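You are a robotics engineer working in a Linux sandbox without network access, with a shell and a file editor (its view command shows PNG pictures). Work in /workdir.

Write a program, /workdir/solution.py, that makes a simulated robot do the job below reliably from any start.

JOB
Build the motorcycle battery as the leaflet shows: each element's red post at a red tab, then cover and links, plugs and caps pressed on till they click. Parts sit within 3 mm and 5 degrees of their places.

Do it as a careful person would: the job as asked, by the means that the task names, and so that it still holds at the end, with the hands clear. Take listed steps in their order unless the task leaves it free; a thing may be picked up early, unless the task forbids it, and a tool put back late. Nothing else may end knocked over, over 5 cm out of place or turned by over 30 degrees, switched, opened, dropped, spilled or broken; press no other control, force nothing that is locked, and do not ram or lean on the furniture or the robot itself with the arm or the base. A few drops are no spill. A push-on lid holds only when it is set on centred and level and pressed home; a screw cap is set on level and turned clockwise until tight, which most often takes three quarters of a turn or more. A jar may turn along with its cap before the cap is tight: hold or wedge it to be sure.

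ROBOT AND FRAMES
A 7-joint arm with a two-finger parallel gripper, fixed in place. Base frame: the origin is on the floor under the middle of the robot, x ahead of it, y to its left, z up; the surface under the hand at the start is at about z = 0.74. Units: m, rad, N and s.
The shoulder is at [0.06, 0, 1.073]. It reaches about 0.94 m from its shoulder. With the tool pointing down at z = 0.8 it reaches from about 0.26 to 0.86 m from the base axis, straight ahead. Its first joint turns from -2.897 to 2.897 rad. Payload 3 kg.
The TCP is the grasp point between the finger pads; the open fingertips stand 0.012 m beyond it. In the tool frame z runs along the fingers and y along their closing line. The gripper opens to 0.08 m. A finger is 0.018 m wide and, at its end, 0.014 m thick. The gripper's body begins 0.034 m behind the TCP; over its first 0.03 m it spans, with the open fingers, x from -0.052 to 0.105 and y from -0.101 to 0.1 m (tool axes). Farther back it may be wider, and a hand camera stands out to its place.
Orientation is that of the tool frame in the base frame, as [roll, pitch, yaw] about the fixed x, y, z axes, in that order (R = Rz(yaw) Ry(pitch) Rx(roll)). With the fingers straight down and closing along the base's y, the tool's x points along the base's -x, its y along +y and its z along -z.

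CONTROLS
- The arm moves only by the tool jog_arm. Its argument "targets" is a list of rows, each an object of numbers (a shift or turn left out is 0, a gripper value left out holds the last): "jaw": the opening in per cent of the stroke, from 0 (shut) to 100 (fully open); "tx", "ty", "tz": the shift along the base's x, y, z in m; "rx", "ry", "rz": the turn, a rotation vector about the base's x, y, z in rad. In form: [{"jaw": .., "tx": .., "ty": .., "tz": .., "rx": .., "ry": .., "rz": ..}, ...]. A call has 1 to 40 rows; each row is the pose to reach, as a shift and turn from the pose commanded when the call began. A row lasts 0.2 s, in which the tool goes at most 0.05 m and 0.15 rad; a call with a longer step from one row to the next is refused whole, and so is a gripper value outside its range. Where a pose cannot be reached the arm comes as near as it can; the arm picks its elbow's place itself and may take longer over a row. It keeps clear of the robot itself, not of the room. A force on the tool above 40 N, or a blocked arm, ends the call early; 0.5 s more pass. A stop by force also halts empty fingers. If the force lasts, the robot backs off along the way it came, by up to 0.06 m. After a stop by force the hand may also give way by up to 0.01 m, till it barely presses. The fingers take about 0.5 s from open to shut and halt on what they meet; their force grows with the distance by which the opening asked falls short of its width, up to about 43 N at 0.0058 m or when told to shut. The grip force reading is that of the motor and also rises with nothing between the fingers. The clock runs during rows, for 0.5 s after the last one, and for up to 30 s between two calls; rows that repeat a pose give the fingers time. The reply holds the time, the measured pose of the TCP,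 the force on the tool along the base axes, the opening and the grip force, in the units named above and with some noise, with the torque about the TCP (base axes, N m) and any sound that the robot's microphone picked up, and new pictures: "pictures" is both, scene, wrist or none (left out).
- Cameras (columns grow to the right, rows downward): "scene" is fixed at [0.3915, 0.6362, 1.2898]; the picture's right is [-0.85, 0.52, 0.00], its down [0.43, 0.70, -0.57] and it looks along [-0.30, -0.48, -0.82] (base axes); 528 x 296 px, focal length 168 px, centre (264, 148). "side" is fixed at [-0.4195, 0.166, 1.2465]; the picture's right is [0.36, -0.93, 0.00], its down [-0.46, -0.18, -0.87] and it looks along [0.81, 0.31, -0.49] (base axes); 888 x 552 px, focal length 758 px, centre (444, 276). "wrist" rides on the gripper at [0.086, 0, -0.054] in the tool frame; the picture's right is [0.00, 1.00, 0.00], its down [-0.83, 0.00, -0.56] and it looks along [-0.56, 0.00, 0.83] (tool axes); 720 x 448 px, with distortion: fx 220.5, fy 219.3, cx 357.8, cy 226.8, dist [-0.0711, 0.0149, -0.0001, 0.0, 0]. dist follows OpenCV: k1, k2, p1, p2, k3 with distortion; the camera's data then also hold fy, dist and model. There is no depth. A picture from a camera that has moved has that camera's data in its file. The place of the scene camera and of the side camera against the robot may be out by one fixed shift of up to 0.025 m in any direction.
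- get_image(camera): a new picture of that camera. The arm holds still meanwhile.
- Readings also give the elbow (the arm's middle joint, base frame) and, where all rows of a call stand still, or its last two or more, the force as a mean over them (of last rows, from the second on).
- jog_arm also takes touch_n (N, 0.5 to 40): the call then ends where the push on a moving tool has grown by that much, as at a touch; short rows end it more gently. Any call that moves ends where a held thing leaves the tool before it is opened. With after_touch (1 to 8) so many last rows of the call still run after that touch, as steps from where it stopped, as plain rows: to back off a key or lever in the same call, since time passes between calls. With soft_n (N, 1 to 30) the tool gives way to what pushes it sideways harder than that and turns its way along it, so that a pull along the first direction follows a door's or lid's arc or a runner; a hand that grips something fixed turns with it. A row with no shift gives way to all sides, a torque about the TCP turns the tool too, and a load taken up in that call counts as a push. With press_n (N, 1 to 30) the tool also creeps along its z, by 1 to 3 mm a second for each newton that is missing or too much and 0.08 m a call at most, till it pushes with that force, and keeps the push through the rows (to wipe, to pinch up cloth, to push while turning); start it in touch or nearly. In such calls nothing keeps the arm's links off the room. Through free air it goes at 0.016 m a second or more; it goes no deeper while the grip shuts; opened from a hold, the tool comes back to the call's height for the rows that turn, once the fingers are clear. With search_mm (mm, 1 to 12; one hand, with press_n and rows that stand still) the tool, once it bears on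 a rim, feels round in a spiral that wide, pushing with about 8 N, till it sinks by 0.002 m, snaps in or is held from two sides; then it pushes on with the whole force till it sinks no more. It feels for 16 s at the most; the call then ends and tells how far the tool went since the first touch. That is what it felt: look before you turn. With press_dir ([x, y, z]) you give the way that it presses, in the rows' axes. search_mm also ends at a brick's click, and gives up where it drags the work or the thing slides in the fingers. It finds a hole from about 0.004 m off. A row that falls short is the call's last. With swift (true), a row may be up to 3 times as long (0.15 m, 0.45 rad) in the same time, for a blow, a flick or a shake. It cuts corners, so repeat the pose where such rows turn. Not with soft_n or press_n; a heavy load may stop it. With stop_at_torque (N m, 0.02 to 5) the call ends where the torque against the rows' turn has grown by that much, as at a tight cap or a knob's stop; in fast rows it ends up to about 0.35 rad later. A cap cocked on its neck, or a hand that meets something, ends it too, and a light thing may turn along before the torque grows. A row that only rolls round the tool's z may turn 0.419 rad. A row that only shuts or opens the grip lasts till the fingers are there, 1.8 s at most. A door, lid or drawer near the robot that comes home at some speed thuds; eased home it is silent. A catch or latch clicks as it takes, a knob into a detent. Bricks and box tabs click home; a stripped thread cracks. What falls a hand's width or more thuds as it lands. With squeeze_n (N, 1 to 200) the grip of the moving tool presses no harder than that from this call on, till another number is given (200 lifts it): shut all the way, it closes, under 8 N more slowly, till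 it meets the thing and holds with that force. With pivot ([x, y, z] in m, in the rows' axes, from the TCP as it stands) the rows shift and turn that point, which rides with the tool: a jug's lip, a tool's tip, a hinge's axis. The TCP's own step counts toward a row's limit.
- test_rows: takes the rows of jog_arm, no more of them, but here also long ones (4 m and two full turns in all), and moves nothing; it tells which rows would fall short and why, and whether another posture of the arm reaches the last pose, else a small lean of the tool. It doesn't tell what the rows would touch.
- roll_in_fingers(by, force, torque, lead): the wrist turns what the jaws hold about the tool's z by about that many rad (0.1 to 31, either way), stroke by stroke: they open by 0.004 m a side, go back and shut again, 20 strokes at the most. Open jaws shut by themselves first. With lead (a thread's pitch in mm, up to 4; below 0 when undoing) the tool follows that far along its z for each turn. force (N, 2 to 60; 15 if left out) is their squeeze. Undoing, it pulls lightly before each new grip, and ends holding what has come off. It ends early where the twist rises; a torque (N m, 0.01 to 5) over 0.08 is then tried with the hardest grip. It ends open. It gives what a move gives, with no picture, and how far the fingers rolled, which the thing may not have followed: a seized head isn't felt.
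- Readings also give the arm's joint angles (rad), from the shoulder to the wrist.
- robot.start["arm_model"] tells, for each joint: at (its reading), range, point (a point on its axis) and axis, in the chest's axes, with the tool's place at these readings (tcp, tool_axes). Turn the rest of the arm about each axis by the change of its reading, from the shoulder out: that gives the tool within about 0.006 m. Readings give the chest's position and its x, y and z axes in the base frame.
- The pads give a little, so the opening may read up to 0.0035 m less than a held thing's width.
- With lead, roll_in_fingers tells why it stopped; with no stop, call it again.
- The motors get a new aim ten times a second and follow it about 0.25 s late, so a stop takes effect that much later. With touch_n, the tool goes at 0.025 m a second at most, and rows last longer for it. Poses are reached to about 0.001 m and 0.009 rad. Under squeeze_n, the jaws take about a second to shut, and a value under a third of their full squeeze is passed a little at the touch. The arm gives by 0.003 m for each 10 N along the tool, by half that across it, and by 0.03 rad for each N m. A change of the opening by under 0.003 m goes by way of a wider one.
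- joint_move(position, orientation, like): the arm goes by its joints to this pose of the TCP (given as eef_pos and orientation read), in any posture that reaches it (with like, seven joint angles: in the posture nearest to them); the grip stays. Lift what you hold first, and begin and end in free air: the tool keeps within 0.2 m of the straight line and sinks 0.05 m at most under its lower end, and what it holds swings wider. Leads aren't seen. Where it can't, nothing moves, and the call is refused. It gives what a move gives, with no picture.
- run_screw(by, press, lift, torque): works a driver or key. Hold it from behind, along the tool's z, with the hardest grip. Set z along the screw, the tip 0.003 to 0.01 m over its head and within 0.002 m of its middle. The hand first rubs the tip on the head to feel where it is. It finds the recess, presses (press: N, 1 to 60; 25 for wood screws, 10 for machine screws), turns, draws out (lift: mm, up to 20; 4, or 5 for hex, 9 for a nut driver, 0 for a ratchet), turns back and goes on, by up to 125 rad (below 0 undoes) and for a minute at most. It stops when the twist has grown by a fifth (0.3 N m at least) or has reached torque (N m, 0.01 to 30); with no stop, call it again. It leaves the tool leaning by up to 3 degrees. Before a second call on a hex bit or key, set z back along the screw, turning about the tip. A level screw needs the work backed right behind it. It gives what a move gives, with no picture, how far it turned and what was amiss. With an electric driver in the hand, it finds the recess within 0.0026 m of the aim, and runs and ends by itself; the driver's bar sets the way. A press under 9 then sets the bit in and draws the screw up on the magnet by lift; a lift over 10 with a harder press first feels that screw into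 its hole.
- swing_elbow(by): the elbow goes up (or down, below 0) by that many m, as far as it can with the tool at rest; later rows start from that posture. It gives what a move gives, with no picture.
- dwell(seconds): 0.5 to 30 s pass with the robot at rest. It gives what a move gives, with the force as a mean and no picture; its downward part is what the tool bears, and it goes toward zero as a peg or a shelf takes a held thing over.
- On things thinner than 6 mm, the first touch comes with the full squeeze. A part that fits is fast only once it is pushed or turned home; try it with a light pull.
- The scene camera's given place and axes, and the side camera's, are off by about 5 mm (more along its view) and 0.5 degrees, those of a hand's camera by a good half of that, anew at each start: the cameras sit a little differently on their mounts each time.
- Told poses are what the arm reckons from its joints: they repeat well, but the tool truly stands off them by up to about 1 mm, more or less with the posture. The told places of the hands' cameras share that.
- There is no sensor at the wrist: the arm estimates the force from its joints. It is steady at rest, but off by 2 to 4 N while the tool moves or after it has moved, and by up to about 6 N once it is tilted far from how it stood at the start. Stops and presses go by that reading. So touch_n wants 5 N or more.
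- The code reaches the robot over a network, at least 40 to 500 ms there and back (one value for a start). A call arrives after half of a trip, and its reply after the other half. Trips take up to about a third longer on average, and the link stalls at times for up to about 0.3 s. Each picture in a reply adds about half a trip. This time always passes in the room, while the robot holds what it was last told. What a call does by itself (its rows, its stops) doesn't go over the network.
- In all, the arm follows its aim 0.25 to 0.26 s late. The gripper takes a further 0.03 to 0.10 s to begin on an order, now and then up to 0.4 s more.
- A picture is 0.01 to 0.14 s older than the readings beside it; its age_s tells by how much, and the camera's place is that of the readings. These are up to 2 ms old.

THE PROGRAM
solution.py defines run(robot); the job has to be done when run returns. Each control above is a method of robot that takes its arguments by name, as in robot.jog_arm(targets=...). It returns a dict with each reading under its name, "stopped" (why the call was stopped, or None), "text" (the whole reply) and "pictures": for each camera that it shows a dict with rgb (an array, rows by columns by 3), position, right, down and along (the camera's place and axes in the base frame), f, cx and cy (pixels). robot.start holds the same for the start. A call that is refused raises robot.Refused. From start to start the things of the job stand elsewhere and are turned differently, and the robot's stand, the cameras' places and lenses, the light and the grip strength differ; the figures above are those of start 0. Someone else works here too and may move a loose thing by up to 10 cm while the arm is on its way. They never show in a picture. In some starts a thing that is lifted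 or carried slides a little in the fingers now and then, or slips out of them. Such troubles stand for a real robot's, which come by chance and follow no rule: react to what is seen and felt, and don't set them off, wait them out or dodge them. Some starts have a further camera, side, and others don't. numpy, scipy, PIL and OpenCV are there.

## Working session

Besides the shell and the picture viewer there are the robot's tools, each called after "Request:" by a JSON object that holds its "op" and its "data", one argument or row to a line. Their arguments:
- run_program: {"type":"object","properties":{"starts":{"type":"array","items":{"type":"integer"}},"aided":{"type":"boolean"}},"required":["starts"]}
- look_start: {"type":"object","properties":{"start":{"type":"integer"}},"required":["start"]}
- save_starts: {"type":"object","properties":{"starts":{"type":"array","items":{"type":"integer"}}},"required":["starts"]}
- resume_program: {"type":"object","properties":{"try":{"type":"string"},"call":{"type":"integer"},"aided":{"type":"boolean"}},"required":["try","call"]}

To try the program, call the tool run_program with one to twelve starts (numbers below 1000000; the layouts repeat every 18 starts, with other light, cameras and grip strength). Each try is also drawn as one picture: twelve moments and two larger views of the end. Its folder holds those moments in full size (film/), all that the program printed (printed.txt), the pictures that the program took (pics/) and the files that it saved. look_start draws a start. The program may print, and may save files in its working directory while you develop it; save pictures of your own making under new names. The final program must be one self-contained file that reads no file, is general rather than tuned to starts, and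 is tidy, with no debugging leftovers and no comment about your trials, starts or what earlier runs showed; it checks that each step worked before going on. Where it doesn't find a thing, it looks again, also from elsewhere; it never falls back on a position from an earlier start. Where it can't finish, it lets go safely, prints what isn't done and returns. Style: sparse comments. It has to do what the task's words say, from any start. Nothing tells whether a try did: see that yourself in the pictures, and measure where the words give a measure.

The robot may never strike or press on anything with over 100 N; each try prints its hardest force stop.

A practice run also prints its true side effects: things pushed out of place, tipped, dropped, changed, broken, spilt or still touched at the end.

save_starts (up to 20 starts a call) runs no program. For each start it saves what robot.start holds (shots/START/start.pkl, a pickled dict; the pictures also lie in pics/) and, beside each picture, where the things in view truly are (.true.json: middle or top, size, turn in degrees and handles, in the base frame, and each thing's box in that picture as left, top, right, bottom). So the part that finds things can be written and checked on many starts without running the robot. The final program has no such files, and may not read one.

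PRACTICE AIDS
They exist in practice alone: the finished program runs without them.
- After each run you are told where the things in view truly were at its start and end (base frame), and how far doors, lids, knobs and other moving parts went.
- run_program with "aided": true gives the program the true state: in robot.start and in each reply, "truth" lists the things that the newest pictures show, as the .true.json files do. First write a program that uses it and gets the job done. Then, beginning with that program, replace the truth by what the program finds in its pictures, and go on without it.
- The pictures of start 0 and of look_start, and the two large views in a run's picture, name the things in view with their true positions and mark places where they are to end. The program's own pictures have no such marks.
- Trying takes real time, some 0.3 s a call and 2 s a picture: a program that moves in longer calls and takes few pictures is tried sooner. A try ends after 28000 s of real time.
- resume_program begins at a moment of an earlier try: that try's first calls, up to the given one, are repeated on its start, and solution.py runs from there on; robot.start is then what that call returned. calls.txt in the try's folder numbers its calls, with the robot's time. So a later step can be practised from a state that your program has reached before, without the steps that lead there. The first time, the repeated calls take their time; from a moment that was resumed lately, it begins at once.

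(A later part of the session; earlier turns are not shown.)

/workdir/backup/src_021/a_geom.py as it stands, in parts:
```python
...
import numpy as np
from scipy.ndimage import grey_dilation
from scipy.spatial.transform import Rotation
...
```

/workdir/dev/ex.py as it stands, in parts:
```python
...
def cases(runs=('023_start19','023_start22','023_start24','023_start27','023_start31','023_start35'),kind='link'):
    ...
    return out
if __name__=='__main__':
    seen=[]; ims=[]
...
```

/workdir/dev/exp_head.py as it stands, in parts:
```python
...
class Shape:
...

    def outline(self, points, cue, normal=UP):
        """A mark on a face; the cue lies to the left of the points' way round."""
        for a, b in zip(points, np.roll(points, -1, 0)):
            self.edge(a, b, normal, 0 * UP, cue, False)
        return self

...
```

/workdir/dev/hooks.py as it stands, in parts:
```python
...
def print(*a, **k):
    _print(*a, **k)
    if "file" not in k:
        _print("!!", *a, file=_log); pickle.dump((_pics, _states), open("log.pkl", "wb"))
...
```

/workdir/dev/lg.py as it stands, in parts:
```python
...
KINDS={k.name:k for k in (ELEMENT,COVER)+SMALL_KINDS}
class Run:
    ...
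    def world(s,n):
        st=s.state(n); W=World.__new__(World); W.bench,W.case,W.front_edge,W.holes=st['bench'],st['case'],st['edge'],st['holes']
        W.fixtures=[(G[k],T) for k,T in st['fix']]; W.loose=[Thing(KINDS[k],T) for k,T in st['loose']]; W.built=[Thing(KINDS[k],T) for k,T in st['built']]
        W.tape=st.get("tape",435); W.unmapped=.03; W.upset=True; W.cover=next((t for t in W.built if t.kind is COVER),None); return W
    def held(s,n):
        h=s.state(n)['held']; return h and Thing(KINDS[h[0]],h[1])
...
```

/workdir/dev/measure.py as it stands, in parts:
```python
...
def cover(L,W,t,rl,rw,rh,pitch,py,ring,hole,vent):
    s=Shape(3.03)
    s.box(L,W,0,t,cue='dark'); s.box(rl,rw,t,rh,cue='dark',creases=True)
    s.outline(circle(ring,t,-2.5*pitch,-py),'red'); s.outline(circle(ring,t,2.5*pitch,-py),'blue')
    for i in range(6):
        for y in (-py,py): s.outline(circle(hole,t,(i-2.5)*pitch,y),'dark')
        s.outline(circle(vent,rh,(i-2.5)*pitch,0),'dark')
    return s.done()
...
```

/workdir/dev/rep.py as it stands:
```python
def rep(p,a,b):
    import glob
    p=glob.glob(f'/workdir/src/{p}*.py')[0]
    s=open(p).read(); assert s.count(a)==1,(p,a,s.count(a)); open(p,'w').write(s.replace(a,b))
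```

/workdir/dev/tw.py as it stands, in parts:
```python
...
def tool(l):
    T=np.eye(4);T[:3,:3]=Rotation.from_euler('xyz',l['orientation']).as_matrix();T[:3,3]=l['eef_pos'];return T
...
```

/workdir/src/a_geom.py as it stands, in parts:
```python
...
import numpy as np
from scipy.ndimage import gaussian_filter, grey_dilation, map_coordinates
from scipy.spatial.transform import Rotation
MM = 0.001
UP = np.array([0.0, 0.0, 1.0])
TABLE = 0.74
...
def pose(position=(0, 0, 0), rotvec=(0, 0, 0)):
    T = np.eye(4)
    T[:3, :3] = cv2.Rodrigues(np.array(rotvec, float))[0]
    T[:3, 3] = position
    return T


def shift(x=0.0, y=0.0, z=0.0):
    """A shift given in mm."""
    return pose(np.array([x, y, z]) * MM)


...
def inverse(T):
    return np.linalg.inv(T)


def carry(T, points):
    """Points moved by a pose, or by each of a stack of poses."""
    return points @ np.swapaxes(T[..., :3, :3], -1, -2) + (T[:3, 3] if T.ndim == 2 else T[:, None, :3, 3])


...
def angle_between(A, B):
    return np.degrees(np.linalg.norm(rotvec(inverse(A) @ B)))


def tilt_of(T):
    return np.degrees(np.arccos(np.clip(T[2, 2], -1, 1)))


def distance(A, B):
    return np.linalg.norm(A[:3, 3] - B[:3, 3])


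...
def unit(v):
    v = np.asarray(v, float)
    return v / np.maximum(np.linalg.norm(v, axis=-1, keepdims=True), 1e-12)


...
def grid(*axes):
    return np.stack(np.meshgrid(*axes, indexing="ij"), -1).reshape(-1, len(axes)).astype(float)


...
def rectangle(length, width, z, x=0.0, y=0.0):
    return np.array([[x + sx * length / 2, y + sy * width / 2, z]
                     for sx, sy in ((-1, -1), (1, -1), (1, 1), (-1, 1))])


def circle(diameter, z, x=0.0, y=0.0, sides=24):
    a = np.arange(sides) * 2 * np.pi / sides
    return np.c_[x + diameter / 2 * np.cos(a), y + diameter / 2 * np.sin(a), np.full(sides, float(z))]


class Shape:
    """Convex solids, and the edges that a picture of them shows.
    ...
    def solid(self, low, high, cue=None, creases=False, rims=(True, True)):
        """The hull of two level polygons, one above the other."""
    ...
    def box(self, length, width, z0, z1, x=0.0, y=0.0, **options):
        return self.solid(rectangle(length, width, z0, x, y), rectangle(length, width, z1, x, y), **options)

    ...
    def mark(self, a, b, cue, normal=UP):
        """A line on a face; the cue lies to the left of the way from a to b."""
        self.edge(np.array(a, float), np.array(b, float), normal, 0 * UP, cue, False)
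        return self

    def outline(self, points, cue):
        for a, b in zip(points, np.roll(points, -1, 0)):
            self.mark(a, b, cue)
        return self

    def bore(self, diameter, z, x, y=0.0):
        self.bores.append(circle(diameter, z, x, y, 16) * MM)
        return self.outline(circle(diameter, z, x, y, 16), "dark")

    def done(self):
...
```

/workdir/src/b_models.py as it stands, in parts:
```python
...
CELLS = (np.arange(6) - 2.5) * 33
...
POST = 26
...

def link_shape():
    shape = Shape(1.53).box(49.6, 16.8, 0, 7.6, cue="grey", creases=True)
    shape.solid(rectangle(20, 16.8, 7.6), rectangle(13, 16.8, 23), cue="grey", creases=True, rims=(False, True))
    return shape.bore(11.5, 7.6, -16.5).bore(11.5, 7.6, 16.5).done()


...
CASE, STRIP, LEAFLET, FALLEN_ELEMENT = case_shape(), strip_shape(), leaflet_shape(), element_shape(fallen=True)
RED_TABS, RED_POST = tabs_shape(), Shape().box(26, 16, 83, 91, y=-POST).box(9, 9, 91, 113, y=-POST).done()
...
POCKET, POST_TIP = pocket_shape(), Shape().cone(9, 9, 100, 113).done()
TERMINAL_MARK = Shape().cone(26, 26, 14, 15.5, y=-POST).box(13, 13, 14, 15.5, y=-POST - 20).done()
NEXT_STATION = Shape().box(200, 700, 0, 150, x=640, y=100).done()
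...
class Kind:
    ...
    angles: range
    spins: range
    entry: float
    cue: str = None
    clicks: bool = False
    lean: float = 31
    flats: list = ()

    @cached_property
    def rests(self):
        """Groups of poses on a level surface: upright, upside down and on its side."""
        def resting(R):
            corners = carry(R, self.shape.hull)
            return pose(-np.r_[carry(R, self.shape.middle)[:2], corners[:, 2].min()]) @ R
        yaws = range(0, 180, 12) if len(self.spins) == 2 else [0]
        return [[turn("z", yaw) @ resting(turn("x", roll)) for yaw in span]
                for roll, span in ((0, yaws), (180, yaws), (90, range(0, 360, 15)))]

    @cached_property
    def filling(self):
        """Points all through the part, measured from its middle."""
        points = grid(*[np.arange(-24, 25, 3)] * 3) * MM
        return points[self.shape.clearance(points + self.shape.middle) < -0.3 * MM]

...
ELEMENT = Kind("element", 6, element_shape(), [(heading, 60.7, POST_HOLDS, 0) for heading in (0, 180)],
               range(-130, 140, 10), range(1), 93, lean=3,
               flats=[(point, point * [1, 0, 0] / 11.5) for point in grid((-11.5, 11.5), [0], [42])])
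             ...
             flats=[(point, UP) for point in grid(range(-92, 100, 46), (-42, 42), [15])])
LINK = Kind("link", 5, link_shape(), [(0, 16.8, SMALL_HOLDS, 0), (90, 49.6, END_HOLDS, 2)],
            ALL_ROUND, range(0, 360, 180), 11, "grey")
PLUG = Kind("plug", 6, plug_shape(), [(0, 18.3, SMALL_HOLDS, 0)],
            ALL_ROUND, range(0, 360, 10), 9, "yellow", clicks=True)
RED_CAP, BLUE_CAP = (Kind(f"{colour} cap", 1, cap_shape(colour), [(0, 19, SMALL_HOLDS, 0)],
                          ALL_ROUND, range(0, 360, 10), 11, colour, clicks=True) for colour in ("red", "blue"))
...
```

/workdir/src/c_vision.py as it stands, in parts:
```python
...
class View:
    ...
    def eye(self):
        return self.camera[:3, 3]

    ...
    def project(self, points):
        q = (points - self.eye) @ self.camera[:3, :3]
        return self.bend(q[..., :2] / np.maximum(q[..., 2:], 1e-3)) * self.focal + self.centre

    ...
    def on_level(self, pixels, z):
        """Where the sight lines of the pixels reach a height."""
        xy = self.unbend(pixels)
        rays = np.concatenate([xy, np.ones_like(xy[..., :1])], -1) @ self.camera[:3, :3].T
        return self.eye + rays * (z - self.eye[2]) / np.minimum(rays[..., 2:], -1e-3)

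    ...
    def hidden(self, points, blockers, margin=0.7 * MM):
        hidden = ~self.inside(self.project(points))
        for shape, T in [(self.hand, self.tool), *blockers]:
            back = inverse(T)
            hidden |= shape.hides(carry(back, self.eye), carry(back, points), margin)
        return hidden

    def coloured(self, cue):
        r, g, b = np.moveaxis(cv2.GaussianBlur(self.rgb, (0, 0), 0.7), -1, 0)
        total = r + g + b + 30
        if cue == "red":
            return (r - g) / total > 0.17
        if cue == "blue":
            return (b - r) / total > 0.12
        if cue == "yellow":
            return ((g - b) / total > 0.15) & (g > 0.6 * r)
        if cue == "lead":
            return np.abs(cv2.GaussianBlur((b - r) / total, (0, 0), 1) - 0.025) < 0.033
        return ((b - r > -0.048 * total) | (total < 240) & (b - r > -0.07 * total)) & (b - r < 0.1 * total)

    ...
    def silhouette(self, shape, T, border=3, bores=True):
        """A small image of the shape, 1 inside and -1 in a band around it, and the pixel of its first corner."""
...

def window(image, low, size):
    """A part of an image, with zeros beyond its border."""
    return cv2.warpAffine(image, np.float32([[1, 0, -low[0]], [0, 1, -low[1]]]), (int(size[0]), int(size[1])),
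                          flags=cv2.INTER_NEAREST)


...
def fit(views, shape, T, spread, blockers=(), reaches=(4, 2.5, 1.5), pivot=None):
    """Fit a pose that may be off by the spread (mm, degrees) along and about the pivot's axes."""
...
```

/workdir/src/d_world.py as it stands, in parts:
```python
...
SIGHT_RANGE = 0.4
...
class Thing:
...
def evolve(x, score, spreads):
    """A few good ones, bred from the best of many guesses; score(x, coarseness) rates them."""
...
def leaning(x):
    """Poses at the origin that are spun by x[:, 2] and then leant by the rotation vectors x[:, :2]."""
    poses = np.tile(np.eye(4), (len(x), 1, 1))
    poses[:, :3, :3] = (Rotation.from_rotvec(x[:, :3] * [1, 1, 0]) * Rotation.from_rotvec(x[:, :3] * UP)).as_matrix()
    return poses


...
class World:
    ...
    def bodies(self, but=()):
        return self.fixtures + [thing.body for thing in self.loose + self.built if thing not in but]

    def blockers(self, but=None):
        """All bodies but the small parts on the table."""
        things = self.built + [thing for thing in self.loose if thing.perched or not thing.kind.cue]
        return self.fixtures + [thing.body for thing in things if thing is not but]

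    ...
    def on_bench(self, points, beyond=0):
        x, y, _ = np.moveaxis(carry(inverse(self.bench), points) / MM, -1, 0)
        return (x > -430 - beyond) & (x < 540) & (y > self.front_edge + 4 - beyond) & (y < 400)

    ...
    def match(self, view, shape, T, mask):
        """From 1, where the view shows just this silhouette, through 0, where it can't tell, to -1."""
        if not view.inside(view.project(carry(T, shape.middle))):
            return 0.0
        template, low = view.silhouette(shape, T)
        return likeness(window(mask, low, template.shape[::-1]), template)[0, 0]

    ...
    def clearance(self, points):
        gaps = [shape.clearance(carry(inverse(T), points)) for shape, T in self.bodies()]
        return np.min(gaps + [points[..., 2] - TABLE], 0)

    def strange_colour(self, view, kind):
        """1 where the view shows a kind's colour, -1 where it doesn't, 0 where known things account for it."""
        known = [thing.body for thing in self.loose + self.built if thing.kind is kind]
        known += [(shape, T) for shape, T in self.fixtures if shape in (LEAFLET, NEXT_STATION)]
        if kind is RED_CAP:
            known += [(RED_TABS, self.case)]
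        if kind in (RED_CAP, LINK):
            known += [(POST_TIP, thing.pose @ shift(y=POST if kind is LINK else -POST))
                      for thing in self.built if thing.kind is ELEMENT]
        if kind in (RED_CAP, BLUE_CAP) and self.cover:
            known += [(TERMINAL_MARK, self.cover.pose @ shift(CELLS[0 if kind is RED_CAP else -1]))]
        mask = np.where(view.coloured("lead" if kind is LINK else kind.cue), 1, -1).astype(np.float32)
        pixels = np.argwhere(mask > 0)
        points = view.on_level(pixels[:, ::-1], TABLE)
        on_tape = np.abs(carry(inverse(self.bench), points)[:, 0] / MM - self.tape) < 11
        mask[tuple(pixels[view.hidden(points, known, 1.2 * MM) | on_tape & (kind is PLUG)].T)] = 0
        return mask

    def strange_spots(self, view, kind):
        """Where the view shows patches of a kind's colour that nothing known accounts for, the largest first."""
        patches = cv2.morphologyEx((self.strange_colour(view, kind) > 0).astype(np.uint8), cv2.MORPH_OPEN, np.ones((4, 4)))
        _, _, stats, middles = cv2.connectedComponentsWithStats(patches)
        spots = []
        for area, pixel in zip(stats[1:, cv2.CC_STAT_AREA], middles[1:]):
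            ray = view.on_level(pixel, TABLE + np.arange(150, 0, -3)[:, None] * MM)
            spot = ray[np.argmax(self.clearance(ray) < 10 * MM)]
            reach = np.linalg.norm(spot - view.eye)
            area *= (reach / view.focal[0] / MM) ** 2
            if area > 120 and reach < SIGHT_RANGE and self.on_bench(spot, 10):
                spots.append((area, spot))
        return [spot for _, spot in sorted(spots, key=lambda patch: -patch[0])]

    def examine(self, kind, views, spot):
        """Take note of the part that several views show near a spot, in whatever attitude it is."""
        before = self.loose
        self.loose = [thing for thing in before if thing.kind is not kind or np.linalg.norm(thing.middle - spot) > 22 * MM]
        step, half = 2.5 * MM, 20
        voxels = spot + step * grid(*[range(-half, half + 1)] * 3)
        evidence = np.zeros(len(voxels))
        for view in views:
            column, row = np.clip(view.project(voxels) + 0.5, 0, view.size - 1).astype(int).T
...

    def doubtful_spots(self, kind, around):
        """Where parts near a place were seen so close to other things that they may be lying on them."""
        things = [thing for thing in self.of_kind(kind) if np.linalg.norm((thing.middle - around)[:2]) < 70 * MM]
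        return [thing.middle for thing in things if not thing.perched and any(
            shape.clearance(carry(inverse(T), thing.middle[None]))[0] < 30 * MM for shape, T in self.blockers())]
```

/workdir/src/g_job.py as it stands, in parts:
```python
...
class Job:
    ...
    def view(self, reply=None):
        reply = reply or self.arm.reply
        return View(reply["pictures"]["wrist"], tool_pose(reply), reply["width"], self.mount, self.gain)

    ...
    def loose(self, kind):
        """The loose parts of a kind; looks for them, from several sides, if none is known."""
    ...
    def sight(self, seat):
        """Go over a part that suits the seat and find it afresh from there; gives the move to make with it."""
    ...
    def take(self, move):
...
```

View /workdir/pics/t.png

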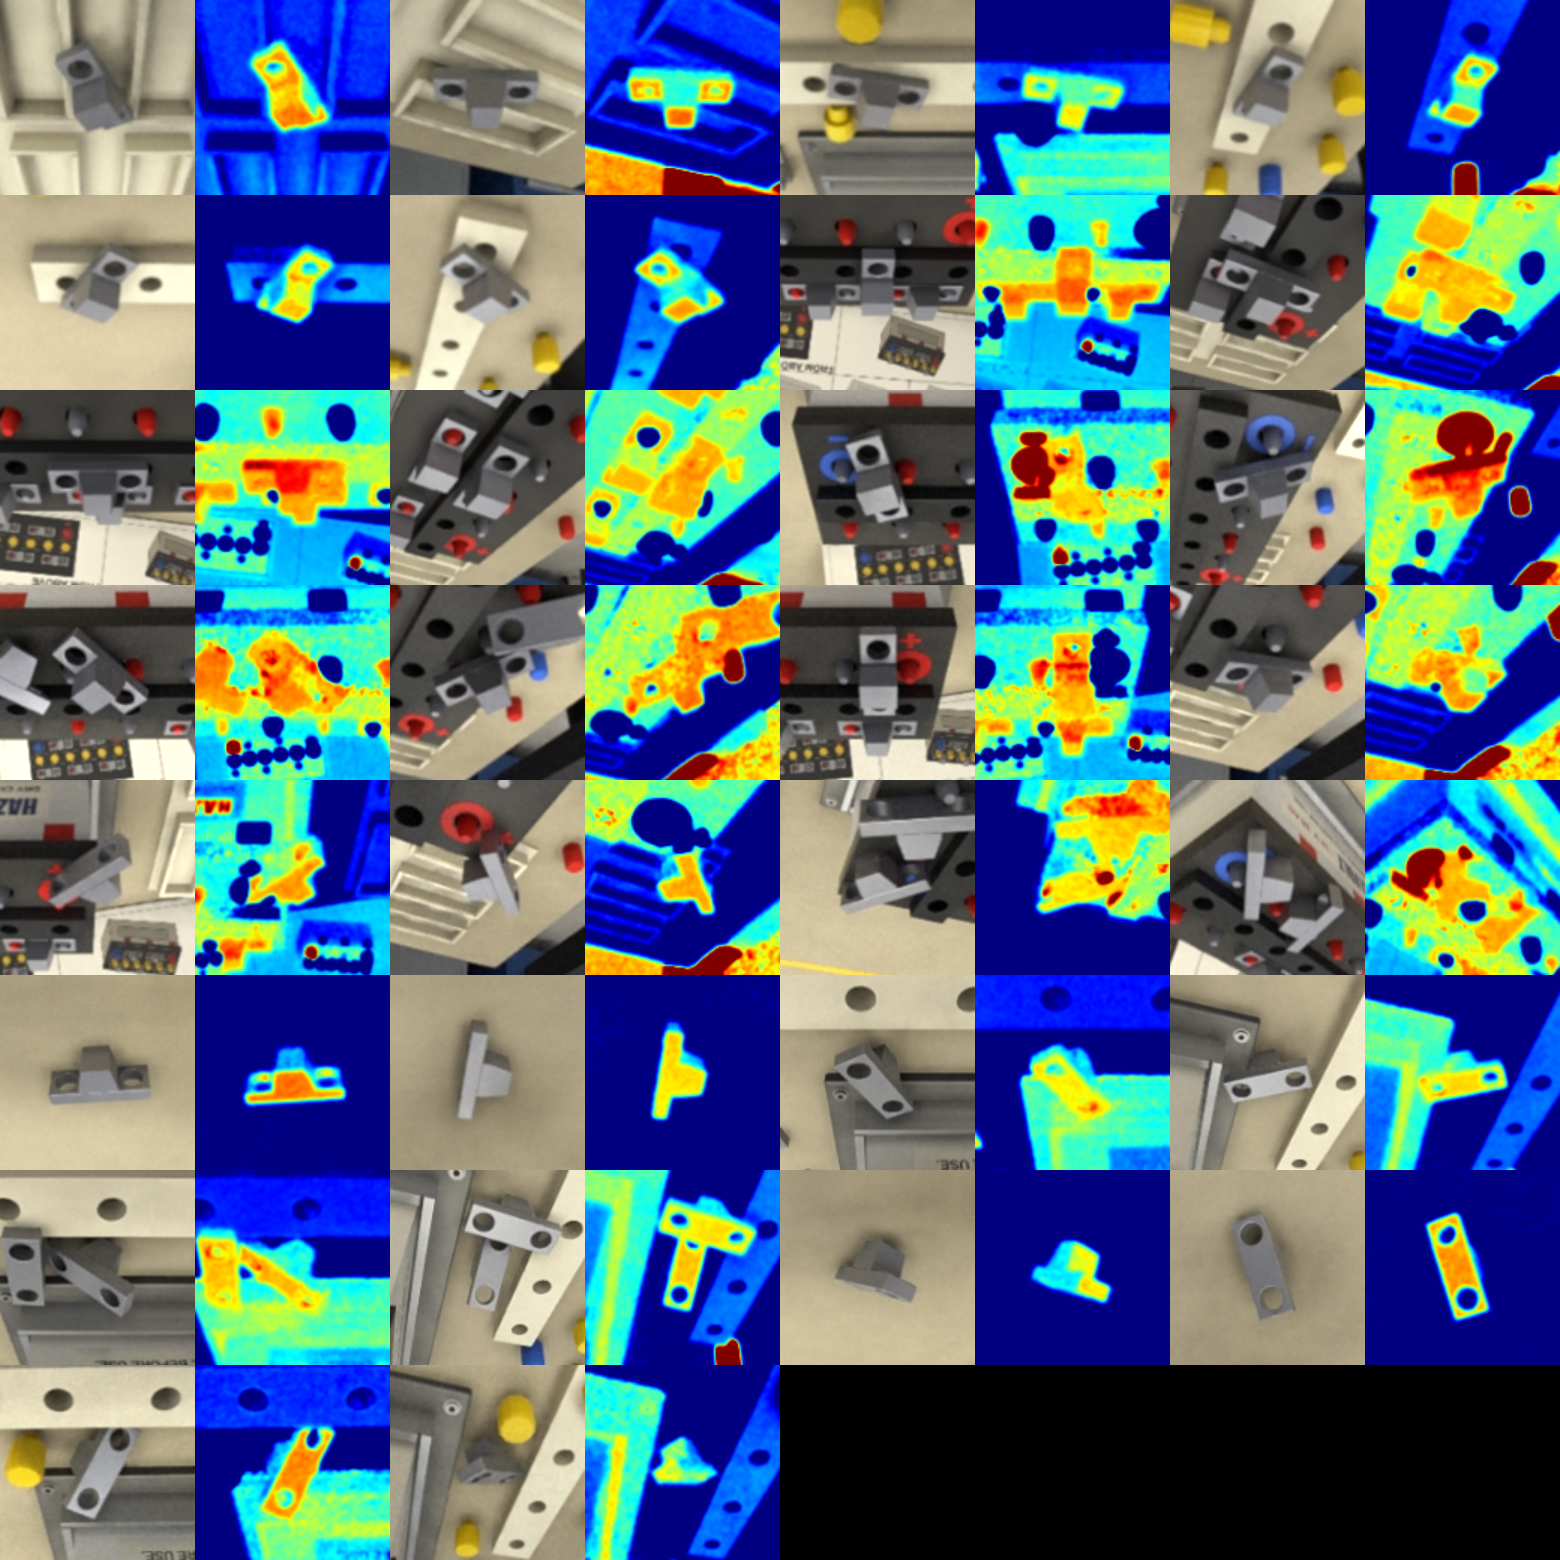

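```bash
cd /workdir/dev && cat > ex3.py <<'E'
from ex import *
import time
def link2(cue):
    shape = Shape(1.53).box(49.6, 16.8, 0, 7.6, cue=cue, creases=True)
    shape.solid(rectangle(20, 16.8, 7.6), rectangle(13, 16.8, 23), cue=cue, creases=True, rims=(False, True))
    for x in (-16.5,16.5): shape.outline(circle(11.5,7.6,x,0,16),cue)
    for x in (-16.5,16.5):
        c=circle(11.5,0,x,0,16)
        for a,b in zip(c,np.roll(c,-1,0)): shape.mark(b,a,cue,-UP)
    return shape.done()
LE=link2("either")
def edge_maps(view, known, spot):
    level=np.log(view.rgb+25)
    dx,dy=(cv2.Sobel(level,cv2.CV_32F,*o)/8 for o in ((1,0),(0,1)))
    field=np.sum((dx+1j*dy)**2,-1)/3
    s=np.sqrt(np.abs(field)); s=np.minimum(s/np.maximum(cv2.dilate(s,np.ones((3,3))),0.05),1)**2
    maps=np.array([s*np.cos(np.angle(field)/2-k*np.pi/8)**8 for k in range(8)],np.float32)
    for shape,T in known:
        t,low=view.silhouette(shape,T,2,False)
        maps*= window(np.abs(t),-low,view.size)==0
    return maps
def search(W,views,spot,shape,stride=4,B=(0.8,2.2),top=60):
    known=[t.body for t in W.loose+W.built if t.kind.cue and 22*MM<np.linalg.norm(t.middle-spot)<.1 or t in W.built and t.kind.cue]
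    maps=[edge_maps(v,known,spot) for v in views]
    P,A,F,O=(a[::stride].astype(np.float32) for a in (shape.points-shape.middle,shape.along,shape.face,shape.other))
    def score(turns,offsets,c):
        R=leaning(turns)[:,:3,:3].astype(np.float32); total=0
        for v,m in zip(views,maps):
            blur=B[0]+B[1]*c
            m=np.array([cv2.GaussianBlur(k,(0,0),blur) for k in m])*blur; m=np.sqrt(m+.02); m-=m.mean(0)*0.7+0.3*m.min()
            J=((v.project(spot+np.eye(3)*MM)-v.project(spot))/MM).astype(np.float32)
            JR=np.swapaxes(R,1,2)@J; sight=unit(v.eye-spot).astype(np.float32)@R
            f,o=sight@F.T,sight@O.T
            t=A@JR; w=np.linalg.norm(t,axis=-1)*(np.maximum(f,o)>0.1)/np.linalg.norm(J[:2])*np.where(f*o>0,0.6,1)
            k=np.round(np.arctan2(t[...,0],-t[...,1])*8/np.pi).astype(int)%8
            q=np.round(P@JR).astype(int); cell=(k*m.shape[1]+q[...,1])*m.shape[2]+q[...,0]
            q=np.round(v.project(spot+offsets*MM)).astype(int); base=q[...,1]*m.shape[2]+q[...,0]
            w/=np.sqrt(w.sum(1,keepdims=True))
            m=m.ravel()
            total=total+sum(m.take(cell[:,i,None]+base,mode='clip')*w[:,i,None] for i in range(len(P)))
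        return total
    turns=grid(*[np.linspace(-3.1,3.1,23)]*2,np.arange(0,np.pi,np.pi/11)); turns=turns[np.linalg.norm(turns[:,:2],axis=1)<3.15]
    offs=grid(range(-24,25,4),range(-24,25,4),range(-12,13,4))
    before=W.loose; W.loose=[t for t in before if np.linalg.norm(t.middle-spot)>22*MM]
    gap=W.clearance(spot+offs*MM); offs=offs[(gap>4*MM)&(gap<18*MM)]
    S=score(turns,offs[None],1.0); x=np.c_[turns,offs[S.argmax(1)]][np.argsort(-S.max(1))[:300]]
    x=evolve(x,lambda x,c:score(x[:,:3],x[:,None,3:],c)[:,0],[.15,.15,.15,2,2,2])
    Ts=leaning(x); Ts[:,:3,3]=spot+x[:,3:]*MM
    fits=[fit(views,shape,T@pose(-shape.middle),(2,2,2,8,8,8),W.bodies(),(3,2,1.5)) for T in Ts]
    W.loose=before
    return max(fits,key=lambda r:r[1]),[round(f[1],2) for f in fits]
if __name__=='__main__':
    C=[];seen=[];N=[]
    for c in cases():
        if c[3] is None: N.append(c); continue
        p=np.array(c[3]['centre'])
        if all(np.linalg.norm(p-o)>.003 for o in seen): C.append(c)
        seen.append(p)
    for R,ns,spot,t,s in C+N[::9]:
        W=R.world(ns[-1]); t0=time.time()
        (T,sup,n),fs=search(W,[R.view(n) for n in ns],spot,LE)
        if t: print(R.d[-2:],ns[0],'off%.0f'%(np.linalg.norm(t['centre']-spot)/MM),'err%.1f'%(np.linalg.norm(carry(T,LE.middle)-t['centre'])/MM),'tilt %d/%d'%(tilt_of(T),t['tilt']),'sup%.2f'%sup,n,fs,'%.0fs'%(time.time()-t0))
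        else: print('none',R.d[-2:],ns[0],'sup%.2f'%sup,n)
E
python3 ex3.py 2>&1 | sed 's/np.float64//g'
```

```text
19 151 off20 err37.4 tilt 121/0 sup0.54 213 [(0.39), (0.36), (0.39), (0.36), (0.54), (0.32)] 5s
19 189 off1 err0.6 tilt 0/0 sup0.84 527 [(0.83), (0.83), (0.84), (0.83), (0.83), (0.83)] 6s
19 230 off6 err1.1 tilt 0/0 sup0.89 528 [(0.89), (0.89), (0.89), (0.89), (0.89), (0.88)] 7s
19 347 off4 err0.7 tilt 0/0 sup0.84 517 [(0.84), (0.83), (0.84), (0.83), (0.84), (0.84)] 7s
19 787 off5 err0.9 tilt 0/0 sup0.87 562 [(0.87), (0.87), (0.87), (0.87), (0.87), (0.86)] 7s
22 237 off2 err0.8 tilt 0/0 sup0.95 490 [(0.94), (0.95), (0.94), (0.95), (0.95), (0.94)] 8s
22 365 off30 err1.0 tilt 0/0 sup0.90 472 [(0.89), (0.89), (0.9), (0.89), (0.26), (0.48)] 7s
22 472 off3 err0.5 tilt 20/21 sup0.74 480 [(0.74), (0.74), (0.74), (0.74), (0.74), (0.74)] 6s
22 573 off5 err1.0 tilt 0/0 sup0.90 391 [(0.9), (0.89), (0.89), (0.89), (0.89), (0.9)] 6s
22 656 off3 err30.7 tilt 156/90 sup0.39 397 [(0.36), (0.36), (0.39), (0.35), (0.3), (0.36)] 8s
24 204 off8 err0.6 tilt 14/15 sup0.90 515 [(0.9), (0.9), (0.89), (0.9), (0.9), (0.9)] 7s
24 263 off3 err0.2 tilt 129/129 sup0.91 402 [(0.9), (0.9), (0.9), (0.9), (0.91), (0.91)] 7s
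24 271 off10 err0.7 tilt 15/16 sup0.90 541 [(0.9), (0.9), (0.9), (0.9), (0.72), (0.73)] 6s
24 396 off14 err0.8 tilt 0/0 sup0.90 443 [(0.9), (0.9), (0.9), (0.9), (0.9), (0.9)] 7s
24 404 off8 err0.8 tilt 14/14 sup0.91 514 [(0.91), (0.91), (0.91), (0.91), (0.62), (0.48)] 10s
24 449 off6 err0.5 tilt 67/69 sup0.80 344 [(0.8), (0.8), (0.8), (0.8), (0.8), (0.8)] 11s
24 509 off9 err0.6 tilt 91/90 sup0.72 410 [(0.72), (0.72), (0.72), (0.72), (0.72), (0.72)] 9s
24 621 off3 err0.8 tilt 89/90 sup0.63 398 [(0.62), (0.63), (0.63), (0.63), (0.63), (0.63)] 7s
24 638 off9 err0.9 tilt 90/90 sup0.79 357 [(0.75), (0.79), (0.79), (0.78), (0.76), (0.78)] 7s
27 160 off8 err41.5 tilt 56/78 sup0.44 375 [(0.38), (0.4), (0.44), (0.42), (0.43), (0.43)] 9s
27 345 off10 err1.0 tilt 89/90 sup0.78 453 [(0.77), (0.77), (0.77), (0.78), (0.77), (0.77)] 7s
27 601 off1 err1.1 tilt 89/90 sup0.79 428 [(0.78), (0.79), (0.79), (0.79), (0.79), (0.79)] 8s
31 198 off2 err0.7 tilt 179/180 sup0.93 392 [(0.92), (0.92), (0.92), (0.92), (0.93), (0.92)] 7s
31 268 off2 err0.6 tilt 179/180 sup0.92 379 [(0.92), (0.92), (0.92), (0.92), (0.92), (0.92)] 6s
31 277 off3 err35.6 tilt 92/141 sup0.56 239 [(0.56), (0.52), (0.44), (0.49), (0.45), (0.44)] 6s
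31 286 off1 err0.5 tilt 0/0 sup0.94 468 [(0.93), (0.93), (0.93), (0.93), (0.94), (0.93)] 8s
31 350 off8 err0.3 tilt 141/141 sup0.80 393 [(0.8), (0.8), (0.8), (0.8), (0.8), (0.8)] 8s
35 223 off9 err24.6 tilt 144/90 sup0.50 335 [(0.5), (0.36), (0.38), (0.5), (0.42), (0.45)] 8s
35 303 off2 err1.1 tilt 140/141 sup0.82 404 [(0.82), (0.82), (0.47), (0.38), (0.48), (0.49)] 9s
none 19 242 sup0.36 132
none 19 490 sup0.35 226
none 19 655 sup0.46 406
none 22 248 sup0.31 526
none 22 564 sup0.28 548
none 22 795 sup0.48 471
none 22 972 sup0.46 321
none 22 1127 sup0.36 489
none 22 1309 sup0.42 353
none 22 1446 sup0.27 517
none 22 1593 sup0.40 366
none 24 319 sup0.51 458
none 24 669 sup0.45 376
none 24 1056 sup0.48 471
none 24 1351 sup0.45 400
none 24 1716 sup0.49 384
none 24 2017 sup0.46 363
none 24 2254 sup0.45 492
none 27 288 sup0.39 373
none 35 321 sup0.53 421
none 35 770 sup0.45 389
none 35 1037 sup0.50 190
none 35 1318 sup0.52 390
none 35 1578 sup0.49 389
```

```bash
cd /workdir/dev && python3 - <<'E'
s=open('ex3.py').read()
s=s.replace("""    for shape,T in known:
""","""    near=cv2.dilate(cv2.erode(view.coloured("grey").astype(np.uint8),np.ones((3,3))),np.ones((9,9)))
    maps*=near
    for shape,T in known:
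""")
s=s.replace("""    S=score(turns,offs[None],1.0); x=np.c_[turns,offs[S.argmax(1)]][np.argsort(-S.max(1))[:300]]
    x=evolve(x,lambda x,c:score(x[:,:3],x[:,None,3:],c)[:,0],[.15,.15,.15,2,2,2])
""","""    S=score(turns,offs[None],0.6); x=np.r_[np.c_[turns,offs[S.argmax(1)]],np.c_[turns[S.argmax(0)],offs]]
    vox=grid(*[range(-60,61,3)]*3); free=np.minimum(W.clearance(spot+vox*MM)/MM+1,0).reshape(41,41,41)
    fill=LINK.filling[::9]
    def sc(x,c):
        cells=(carry(leaning(x),fill)/MM+x[:,None,3:]+60)/3
        return score(x[:,:3],x[:,None,3:],c*0.7)[:,0]+PEN*map_coordinates(free,np.moveaxis(cells,-1,0),order=1).mean(1)-(np.linalg.norm(x[:,3:],axis=1)/NEAR)**2
    x=evolve(x,sc,[.15,.15,.15,2,2,2])
""")
s=s.replace("def search(","PEN=3;NEAR=25\ndef search(")
s=s.replace("for R,ns,spot,t,s in C+N[::9]:","for R,ns,spot,t,s in C:")
s=s.replace("n,fs,'%.0fs'","n,'%.0fs'")
open('ex3.py','w').write(s)
E
python3 ex3.py 2>&1 | sed 's/np.float64//g' | paste - - 
```

```text
19 151 off20 err14.7 tilt 178/0 sup0.63 356 8s	19 189 off1 err0.6 tilt 0/0 sup0.83 527 7s
19 230 off6 err1.1 tilt 0/0 sup0.89 528 9s	19 347 off4 err0.7 tilt 0/0 sup0.84 517 7s
19 787 off5 err0.9 tilt 0/0 sup0.87 562 10s	22 237 off2 err0.8 tilt 0/0 sup0.95 490 8s
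22 365 off30 err29.4 tilt 176/0 sup0.44 353 8s	22 472 off3 err0.5 tilt 20/21 sup0.74 480 6s
22 573 off5 err1.0 tilt 0/0 sup0.89 391 7s	22 656 off3 err0.8 tilt 89/90 sup0.71 385 10s
24 204 off8 err0.6 tilt 14/15 sup0.90 515 10s	24 263 off3 err0.2 tilt 129/129 sup0.91 402 12s
24 271 off10 err0.7 tilt 15/16 sup0.90 541 8s	24 396 off14 err0.8 tilt 0/0 sup0.90 443 8s
24 404 off8 err0.8 tilt 14/14 sup0.91 514 8s	24 449 off6 err0.5 tilt 67/69 sup0.80 345 9s
24 509 off9 err0.6 tilt 90/90 sup0.72 410 10s	24 621 off3 err0.8 tilt 89/90 sup0.63 399 9s
24 638 off9 err0.9 tilt 90/90 sup0.79 357 9s	27 160 off8 err1.1 tilt 78/78 sup0.77 403 9s
27 345 off10 err1.0 tilt 89/90 sup0.77 453 7s	27 601 off1 err1.1 tilt 89/90 sup0.79 428 9s
31 198 off2 err0.7 tilt 179/180 sup0.93 392 8s	31 268 off2 err0.6 tilt 179/180 sup0.92 379 6s
31 277 off3 err0.6 tilt 141/141 sup0.85 370 8s	31 286 off1 err0.5 tilt 0/0 sup0.93 468 9s
31 350 off8 err0.3 tilt 141/141 sup0.80 394 9s	35 223 off9 err1.8 tilt 90/90 sup0.76 376 8s
35 303 off2 err1.1 tilt 140/141 sup0.82 404 9s	
```

```bash
cd /workdir/dev && cat > gr.py <<'E'
from ex3 import *
rows=[]
for name in sorted(glob.glob('/workdir/runs/023_start*')+glob.glob('/workdir/runs/016_start*')):
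    if not os.path.exists(name+'/log.pkl'): continue
    R=Run(os.path.basename(name)); L=open(R.d+'/trace.txt').read().split('\n')
    for i,l in enumerate(L):
        if 'not in the fingers' in l or l.startswith('   grip'):
            n=int(re.match(r'(\d+)',L[i-1]).group(1))
            if n not in R.pics: continue
            h=R.held(n)
            if not h or h.kind is not LINK: continue
            v=R.view(n); sp=(1.5,.5,1.5,.5,2,.5)
            A,sa,_=fit([v],LINK.shape,v.tool@h.pose,sp,pivot=v.tool); B,sb,_=fit([v],LE,v.tool@h.pose,sp,pivot=v.tool)
            rows.append((sa,sb,distance(A,B)/MM,angle_between(A,B)))
            if 'not in' in l or sa<.5 or sb<.6 or rows[-1][2]>1: print(name[-11:],n,'BAD'*('not in' in l),np.round(rows[-1],2))
rows=np.array(rows); print(len(rows),np.percentile(rows,[10,50,90],axis=0).round(2))
E
sed -i '1i import os' gr.py; python3 gr.py
```

```text
016_start10 180  [0.47 0.88 0.91 0.7 ]
016_start11 254  [0.79 0.86 1.31 0.91]
016_start17 247  [0.75 0.9  1.44 1.51]
/016_start4 284  [0.56 0.83 1.18 1.23]
/016_start6 201  [0.57 0.8  1.82 0.26]
/016_start6 216  [0.76 0.91 1.13 1.84]
023_start19 206  [0.44 0.86 0.68 1.18]
023_start19 312  [0.45 0.9  0.55 0.07]
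023_start22 426 BAD [0.48 0.96 2.15 1.87]
023_start22 447 BAD [0.42 0.93 0.43 0.43]
023_start24 370  [0.82 0.73 1.19 3.29]
023_start27 422 BAD [0.08 0.57 0.39 0.45]
023_start27 462  [0.36 0.48 0.36 0.63]
023_start27 495 BAD [0.39 0.84 0.73 0.11]
023_start27 515 BAD [0.45 0.85 0.37 0.16]
023_start27 535 BAD [0.42 0.88 0.45 0.39]
023_start27 554 BAD [0.39 0.87 0.28 0.09]
023_start27 574 BAD [0.38 0.85 0.2  0.11]
023_start31 413 BAD [0.52 0.96 0.12 0.33]
023_start31 433 BAD [0.46 0.92 0.12 0.16]
023_start31 451 BAD [0.35 0.92 1.25 1.57]
023_start31 469 BAD [0.4  0.92 0.7  0.35]
023_start31 488 BAD [0.31 0.89 1.64 2.59]
023_start35 461 BAD [0.24 0.49 0.2  0.33]
023_start35 504 BAD [0.22 0.42 0.37 0.2 ]
023_start35 526 BAD [0.31 0.45 1.12 0.72]
023_start35 558  [0.38 0.57 0.64 0.06]
023_start35 563  [0.4  0.62 0.38 0.05]
023_start35 568  [0.39 0.56 0.38 0.3 ]
98 [[0.39 0.73 0.05 0.05]
 [0.67 0.89 0.36 0.22]
 [0.86 0.94 1.03 1.19]]
```

```bash
cd /workdir && python3 - <<'E'
import sys,re; sys.path.insert(0,'/workdir/dev')
from rep import rep
rep('b_','''def link_shape():
    shape = Shape(1.53).box(49.6, 16.8, 0, 7.6, cue="grey", creases=True)
    shape.solid(rectangle(20, 16.8, 7.6), rectangle(13, 16.8, 23), cue="grey", creases=True, rims=(False, True))
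    return shape.bore(11.5, 7.6, -16.5).bore(11.5, 7.6, 16.5).done()
''','''def link_shape(cue):
    """A link is grey against the table; elsewhere it mirrors what is around, and only its edges can be relied on."""
    shape = Shape(1.53).box(49.6, 16.8, 0, 7.6, cue=cue, creases=True)
    shape.solid(rectangle(20, 16.8, 7.6), rectangle(13, 16.8, 23), cue=cue, creases=True, rims=(False, True))
    for x in (-16.5, 16.5):
        if cue == "grey":
            shape.bore(11.5, 7.6, x)
        else:
            shape.outline(circle(11.5, 7.6, x, 0, 16), cue).outline(circle(11.5, 0, x, 0, 16)[::-1], cue, -UP)
    return shape.done()
''')
rep('a_','''    def outline(self, points, cue):
        for a, b in zip(points, np.roll(points, -1, 0)):
            self.mark(a, b, cue)
''','''    def outline(self, points, cue, normal=UP):
        for a, b in zip(points, np.roll(points, -1, 0)):
            self.mark(a, b, cue, normal)
''')
rep('b_','link_shape(), [(0, 16.8','link_shape("grey"), [(0, 16.8')
rep('b_','''    @cached_property
    def rests(self):''','''    @cached_property
    def anywhere(self):
        """The shape to look for against any background, and the share of its edges that has to be met."""
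        return (link_shape("either"), 0.65) if self.cue == "grey" else (self.shape, 0.35)

    @cached_property
    def rests(self):''')
rep('b_','''        points = grid(*[np.arange(-24, 25, 3)] * 3) * MM
''','''        points = grid(*[np.arange(-24, 25, 6)] * 3) * MM
''')
rep('c_','''        if cue == "lead":
            return np.abs(cv2.GaussianBlur((b - r) / total, (0, 0), 1) - 0.025) < 0.033
''','''        if cue in ("lead", "bright grey"):
            tint = cv2.GaussianBlur((b - r) / total, (0, 0), 1)
            return (tint > (-0.008 if cue == "lead" else -0.04)) & (tint < 0.06) & (total > 270)
''')
rep('c_','''def window(image, low, size):''','''def edge_maps(view, cue, known):
    """For each of eight directions, how clear an edge the view shows close to a colour, but for on known bodies."""
    level = np.log(view.rgb + 25)
    dx, dy = (cv2.Sobel(level, cv2.CV_32F, *order) / 8 for order in ((1, 0), (0, 1)))
    doubled = np.mean((dx + 1j * dy) ** 2, -1)
    slope = np.sqrt(np.abs(doubled))
    clear = (slope / np.maximum(cv2.dilate(slope, np.ones((3, 3))), 0.05)) ** 2
    clear *= cv2.dilate(cv2.erode(view.coloured(cue).astype(np.uint8), np.ones((3, 3))), np.ones((9, 9)))
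    for shape, T in known:
        template, low = view.silhouette(shape, T, 2, bores=False)
        clear *= window(np.abs(template), -low, view.size) == 0
    return np.array([clear * np.cos(np.angle(doubled) / 2 - k * np.pi / 8) ** 8 for k in range(8)], np.float32)


def edge_score(view, maps, shape, spot, turns, offsets, blur):
    """How well a shape's edges meet those of the maps, for each of its turns and the offsets (mm) from a spot."""
    maps = np.sqrt(np.array([cv2.GaussianBlur(image, (0, 0), blur) for image in maps]) * blur + 0.02)
    maps -= 0.7 * maps.mean(0) + 0.3 * maps.min()
    points, along, face, other = (rows[::4] for rows in (shape.points - shape.middle, shape.along, shape.face, shape.other))
    to_pixels = np.swapaxes(turns, 1, 2) @ (view.project(spot + np.eye(3) * MM) - view.project(spot))
    sight = unit(view.eye - spot) @ turns
    front, second, tangent = sight @ face.T, sight @ other.T, along @ to_pixels
    weight = np.where(front * second > 0, 0.6 * (np.sum(face * other, 1) < 0.7), 1) * (np.maximum(front, second) > 0.1)
    weight = weight * np.linalg.norm(tangent, axis=-1)
    weight = (weight / np.sqrt(weight.sum(1, keepdims=True) + 1e-6)).astype(np.float32)
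    direction = np.round(np.arctan2(tangent[..., 0], -tangent[..., 1]) * 8 / np.pi).astype(int) % 8
    cells = direction * maps[0].size + np.round(points / MM @ to_pixels).astype(int) @ [1, view.size[0]]
    middles = np.round(view.project(spot + offsets * MM)).astype(int) @ [1, view.size[0]]
    return sum(maps.take(cells[:, i, None] + middles, mode="clip") * weight[:, i, None] for i in range(len(points)))


def window(image, low, size):''')
s=open('src/d_world.py').read()
i=s.index('    def strange_colour'); j=s.index('    def doubtful_spots')
s=s[:i]+'''    def strange_colour(self, view, kind):
        """Where the view shows a kind's colour and no known thing accounts for it."""
        known = [thing.body for thing in self.loose + self.built if thing.kind is kind]
        known += [(shape, T) for shape, T in self.fixtures if shape in (LEAFLET, NEXT_STATION)]
        if kind is RED_CAP:
            known += [(RED_TABS, self.case)]
        if kind in (RED_CAP, LINK):
            known += [(POST_TIP, thing.pose @ shift(y=POST if kind is LINK else -POST))
                      for thing in self.built if thing.kind is ELEMENT]
        if kind in (RED_CAP, BLUE_CAP):
            known += [(TERMINAL_MARK, self.cover.pose @ shift(CELLS[0 if kind is RED_CAP else -1]))]
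        mask = view.coloured("bright grey" if kind is LINK else kind.cue)
        pixels = np.argwhere(mask)
        points = view.on_level(pixels[:, ::-1], TABLE)
        explained = view.hidden(points, known, 1.2 * MM)
        if kind is PLUG:
            explained |= np.abs(carry(inverse(self.bench), points)[:, 0] / MM - self.tape) < 11
        if kind is LINK:
            on_cover, on_case, on_nest = (view.hidden(points, [body], 2 * MM) for body in (self.cover.body, *self.fixtures[:2]))
            explained |= (on_cover | on_nest) & ~view.coloured("lead")[tuple(pixels.T)] | on_case & ~on_cover
        mask[tuple(pixels[explained].T)] = False
        return mask

    def strange_spots(self, view, kind):
        """Where the view shows patches of a kind's colour that nothing known accounts for, the largest first."""
        patches = cv2.morphologyEx(self.strange_colour(view, kind).astype(np.uint8), cv2.MORPH_OPEN, np.ones((4, 4)))
        _, _, stats, middles = cv2.connectedComponentsWithStats(cv2.morphologyEx(patches, cv2.MORPH_CLOSE, np.ones((9, 9))))
        spots = []
        for area, pixel in zip(stats[1:, cv2.CC_STAT_AREA], middles[1:]):
            ray = view.on_level(pixel, TABLE + np.arange(150, 0, -3)[:, None] * MM)
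            spot = ray[np.argmax(self.clearance(ray) < 12 * MM)]
            reach = np.linalg.norm(spot - view.eye)
            area *= (reach / view.focal[0] / MM) ** 2
            if area > 120 and reach < SIGHT_RANGE and self.on_bench(spot, -5):
                spots.append((area, spot))
        return [spot for _, spot in sorted(spots, key=lambda patch: -patch[0])]

    def search_pose(self, kind, views, spot):
        """The pose, in any attitude, at which a part near a spot fits the edges in several views best."""
        shape = kind.anywhere[0]
        others = [thing.body for thing in self.loose + self.built if thing.kind.cue and np.linalg.norm(thing.middle - spot) < 0.1]
        maps = [edge_maps(view, kind.cue, others) for view in views]
        gaps = self.clearance(spot + grid(*[range(-60, 61, 3)] * 3) * MM).reshape(41, 41, 41) / MM

        def edges(x, offsets, blur):
            turns = leaning(x)[:, :3, :3]
            return sum(edge_score(view, images, shape, spot, turns, offsets, blur) for view, images in zip(views, maps))

        def score(x, coarseness):
            cells = (carry(leaning(x), kind.filling) / MM + x[:, None, 3:] + 60) / 3
            sunk = np.minimum(map_coordinates(gaps, np.moveaxis(cells, -1, 0), order=1) + 1, 0).mean(1)
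            return edges(x, x[:, None, 3:], 0.8 + 1.5 * coarseness)[:, 0] + 3 * sunk - np.sum((x[:, 3:] / 35) ** 2, 1)

        turns = grid(*[np.linspace(-3.1, 3.1, 23)] * 2, np.arange(11 if kind is LINK else 1) * np.pi / 11)
        turns, offsets = turns[np.linalg.norm(turns[:, :2], axis=1) < 3.15], grid(*[range(-24, 25, 4)] * 3)
        offsets = offsets[np.abs(self.clearance(spot + offsets * MM) - 11 * MM) < 7 * MM]
        scores = edges(turns, offsets[None], 2.1)
        x = np.r_[np.c_[turns, offsets[scores.argmax(1)]], np.c_[turns[scores.argmax(0)], offsets]]
        x = evolve(x, score, [0.15, 0.15, 0.15, 2, 2, 2])
        guesses = [pose(spot + offset * MM) @ T @ pose(-shape.middle) for T, offset in zip(leaning(x), x[:, 3:])]
        fits = [fit(views, shape, T, (2, 2, 2, 8, 8, 8), self.bodies(), (3, 2, 1.5)) for T in guesses]
        return max(fits, key=lambda result: result[1] * min(result[2], 200))

    def examine(self, kind, views, spot):
        """Take note of the part that several views show near a spot."""
        before = self.loose
        self.loose = [thing for thing in before if thing.kind is not kind or np.linalg.norm(thing.middle - spot) > 22 * MM]
        T, support, count = self.search_pose(kind, views, spot)
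        self.debug = support, count, 0
        if support < 0.6 or count < 60:
            self.loose = before
            return
        rests = [pose(np.r_[carry(T, kind.shape.middle)[:2], TABLE]) @ rest for group in kind.rests for rest in group]
        on_table = any(distance(rest, T) < 3 * MM and rest[:3, 2] @ T[:3, 2] > 0.985 for rest in rests)
        self.loose.append(Thing(kind, T, views, not on_table))

    def follow_perched(self, view, thing):
        shape, needed = thing.kind.anywhere
        T, support, count = fit([view], shape, thing.pose, (1, 1, 0.5, 2, 2, 2), self.blockers(thing))
        if count > 30 and support > needed:
            thing.pose, thing.views = T, [view]
        elif count > 50 and support < needed - 0.15 and np.linalg.norm(thing.middle - view.eye) < 0.25:
            self.loose.remove(thing)

'''+s[j:]
open('src/d_world.py','w').write(s)
rep('a_','import gaussian_filter, grey_dilation','import grey_dilation')
E
cd dev; cat > ex4.py <<'E'
from ex import *
import time
def dedupe(cs):
    C=[];seen=[];N=[]
    for c in cs:
        if c[3] is None: N.append(c); continue
        p=np.array(c[3]['centre'])
        if all(np.linalg.norm(p-o)>.003 for o in seen): C.append(c)
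        seen.append(p)
    return C,N
if __name__=='__main__':
  kind=KINDS[sys.argv[1]]
  C,N=dedupe(cases(kind=sys.argv[1].split()[0]) if len(sys.argv)<3 else cases(sys.argv[2:],kind=sys.argv[1].split()[0]))
  for R,ns,spot,t,s in C+N[:8]:
    W=R.world(ns[-1]); t0=time.time()
    W.loose=[x for x in W.loose if x.kind is not kind or np.linalg.norm(x.middle-(spot if t is None else t['centre']))>.022]
    T,sup,n=W.search_pose(kind,[R.view(n) for n in ns],spot)
    if t: print(R.d[-2:],ns[0],'off%.0f'%(np.linalg.norm(t['centre']-spot)/MM),'err%.1f'%(np.linalg.norm(carry(T,kind.shape.middle)-t['centre'])/MM),'tilt %d/%d'%(tilt_of(T),t['tilt']),'sup%.2f'%sup,n,'%.0fs'%(time.time()-t0))
    else: print('none',R.d[-2:],ns[0],'sup%.2f'%sup,n,(carry(inverse(W.bench),carry(T,kind.shape.middle))/MM).round())
E
(python3 ex4.py link > /tmp/l.txt &  python3 ex4.py plug > /tmp/p.txt; wait); cat /tmp/l.txt /tmp/p.txt | paste - -
```

```text
19 151 off20 err14.7 tilt 178/0 sup0.63 356 13s	19 189 off1 err0.6 tilt 0/0 sup0.84 527 11s
19 230 off6 err1.1 tilt 0/0 sup0.89 528 8s	19 347 off4 err0.7 tilt 0/0 sup0.84 517 7s
19 787 off5 err0.9 tilt 0/0 sup0.87 562 8s	22 237 off2 err0.8 tilt 0/0 sup0.95 490 8s
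22 365 off30 err1.0 tilt 0/0 sup0.89 472 7s	22 472 off3 err0.5 tilt 20/21 sup0.74 480 7s
22 573 off5 err1.0 tilt 0/0 sup0.90 391 7s	22 656 off3 err0.8 tilt 89/90 sup0.71 385 8s
24 204 off8 err0.6 tilt 14/15 sup0.90 515 7s	24 263 off3 err0.2 tilt 129/129 sup0.91 402 7s
24 271 off10 err0.7 tilt 15/16 sup0.90 541 7s	24 396 off14 err0.8 tilt 0/0 sup0.90 443 7s
24 404 off8 err0.8 tilt 14/14 sup0.91 514 7s	24 449 off6 err0.5 tilt 67/69 sup0.80 345 7s
24 509 off9 err0.6 tilt 91/90 sup0.72 410 9s	24 621 off3 err0.8 tilt 89/90 sup0.63 399 8s
24 638 off9 err0.9 tilt 90/90 sup0.77 325 8s	27 160 off8 err1.1 tilt 78/78 sup0.77 403 10s
27 345 off10 err1.0 tilt 89/90 sup0.78 453 7s	27 601 off1 err1.1 tilt 89/90 sup0.79 428 7s
31 198 off2 err0.7 tilt 179/180 sup0.93 392 7s	31 268 off2 err0.6 tilt 179/180 sup0.92 379 8s
31 277 off3 err0.6 tilt 141/141 sup0.85 370 8s	31 286 off1 err0.5 tilt 0/0 sup0.93 468 6s
31 350 off8 err0.3 tilt 141/141 sup0.80 394 6s	35 223 off9 err15.7 tilt 146/90 sup0.49 380 8s
35 303 off2 err1.1 tilt 140/141 sup0.82 404 8s	none 19 242 sup0.41 366 [-40.   9. 134.]
none 19 258 sup0.42 371 [ 87. -67.  23.]	none 19 278 sup0.36 432 [-92. -13. 133.]
none 19 358 sup0.38 450 [-44.   2. 137.]	none 19 373 sup0.29 442 [102. -12. 137.]
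none 19 381 sup0.41 324 [111. -47.  48.]	none 19 406 sup0.40 424 [-96.   4. 138.]
none 19 455 sup0.38 367 [-69.   2. 132.]	19 1034 off9 err1.0 tilt 87/90 sup0.79 218 7s
19 1217 off6 err0.8 tilt 69/69 sup0.85 237 6s	none 19 973 sup0.85 197 [-64.  31. 151.]
```

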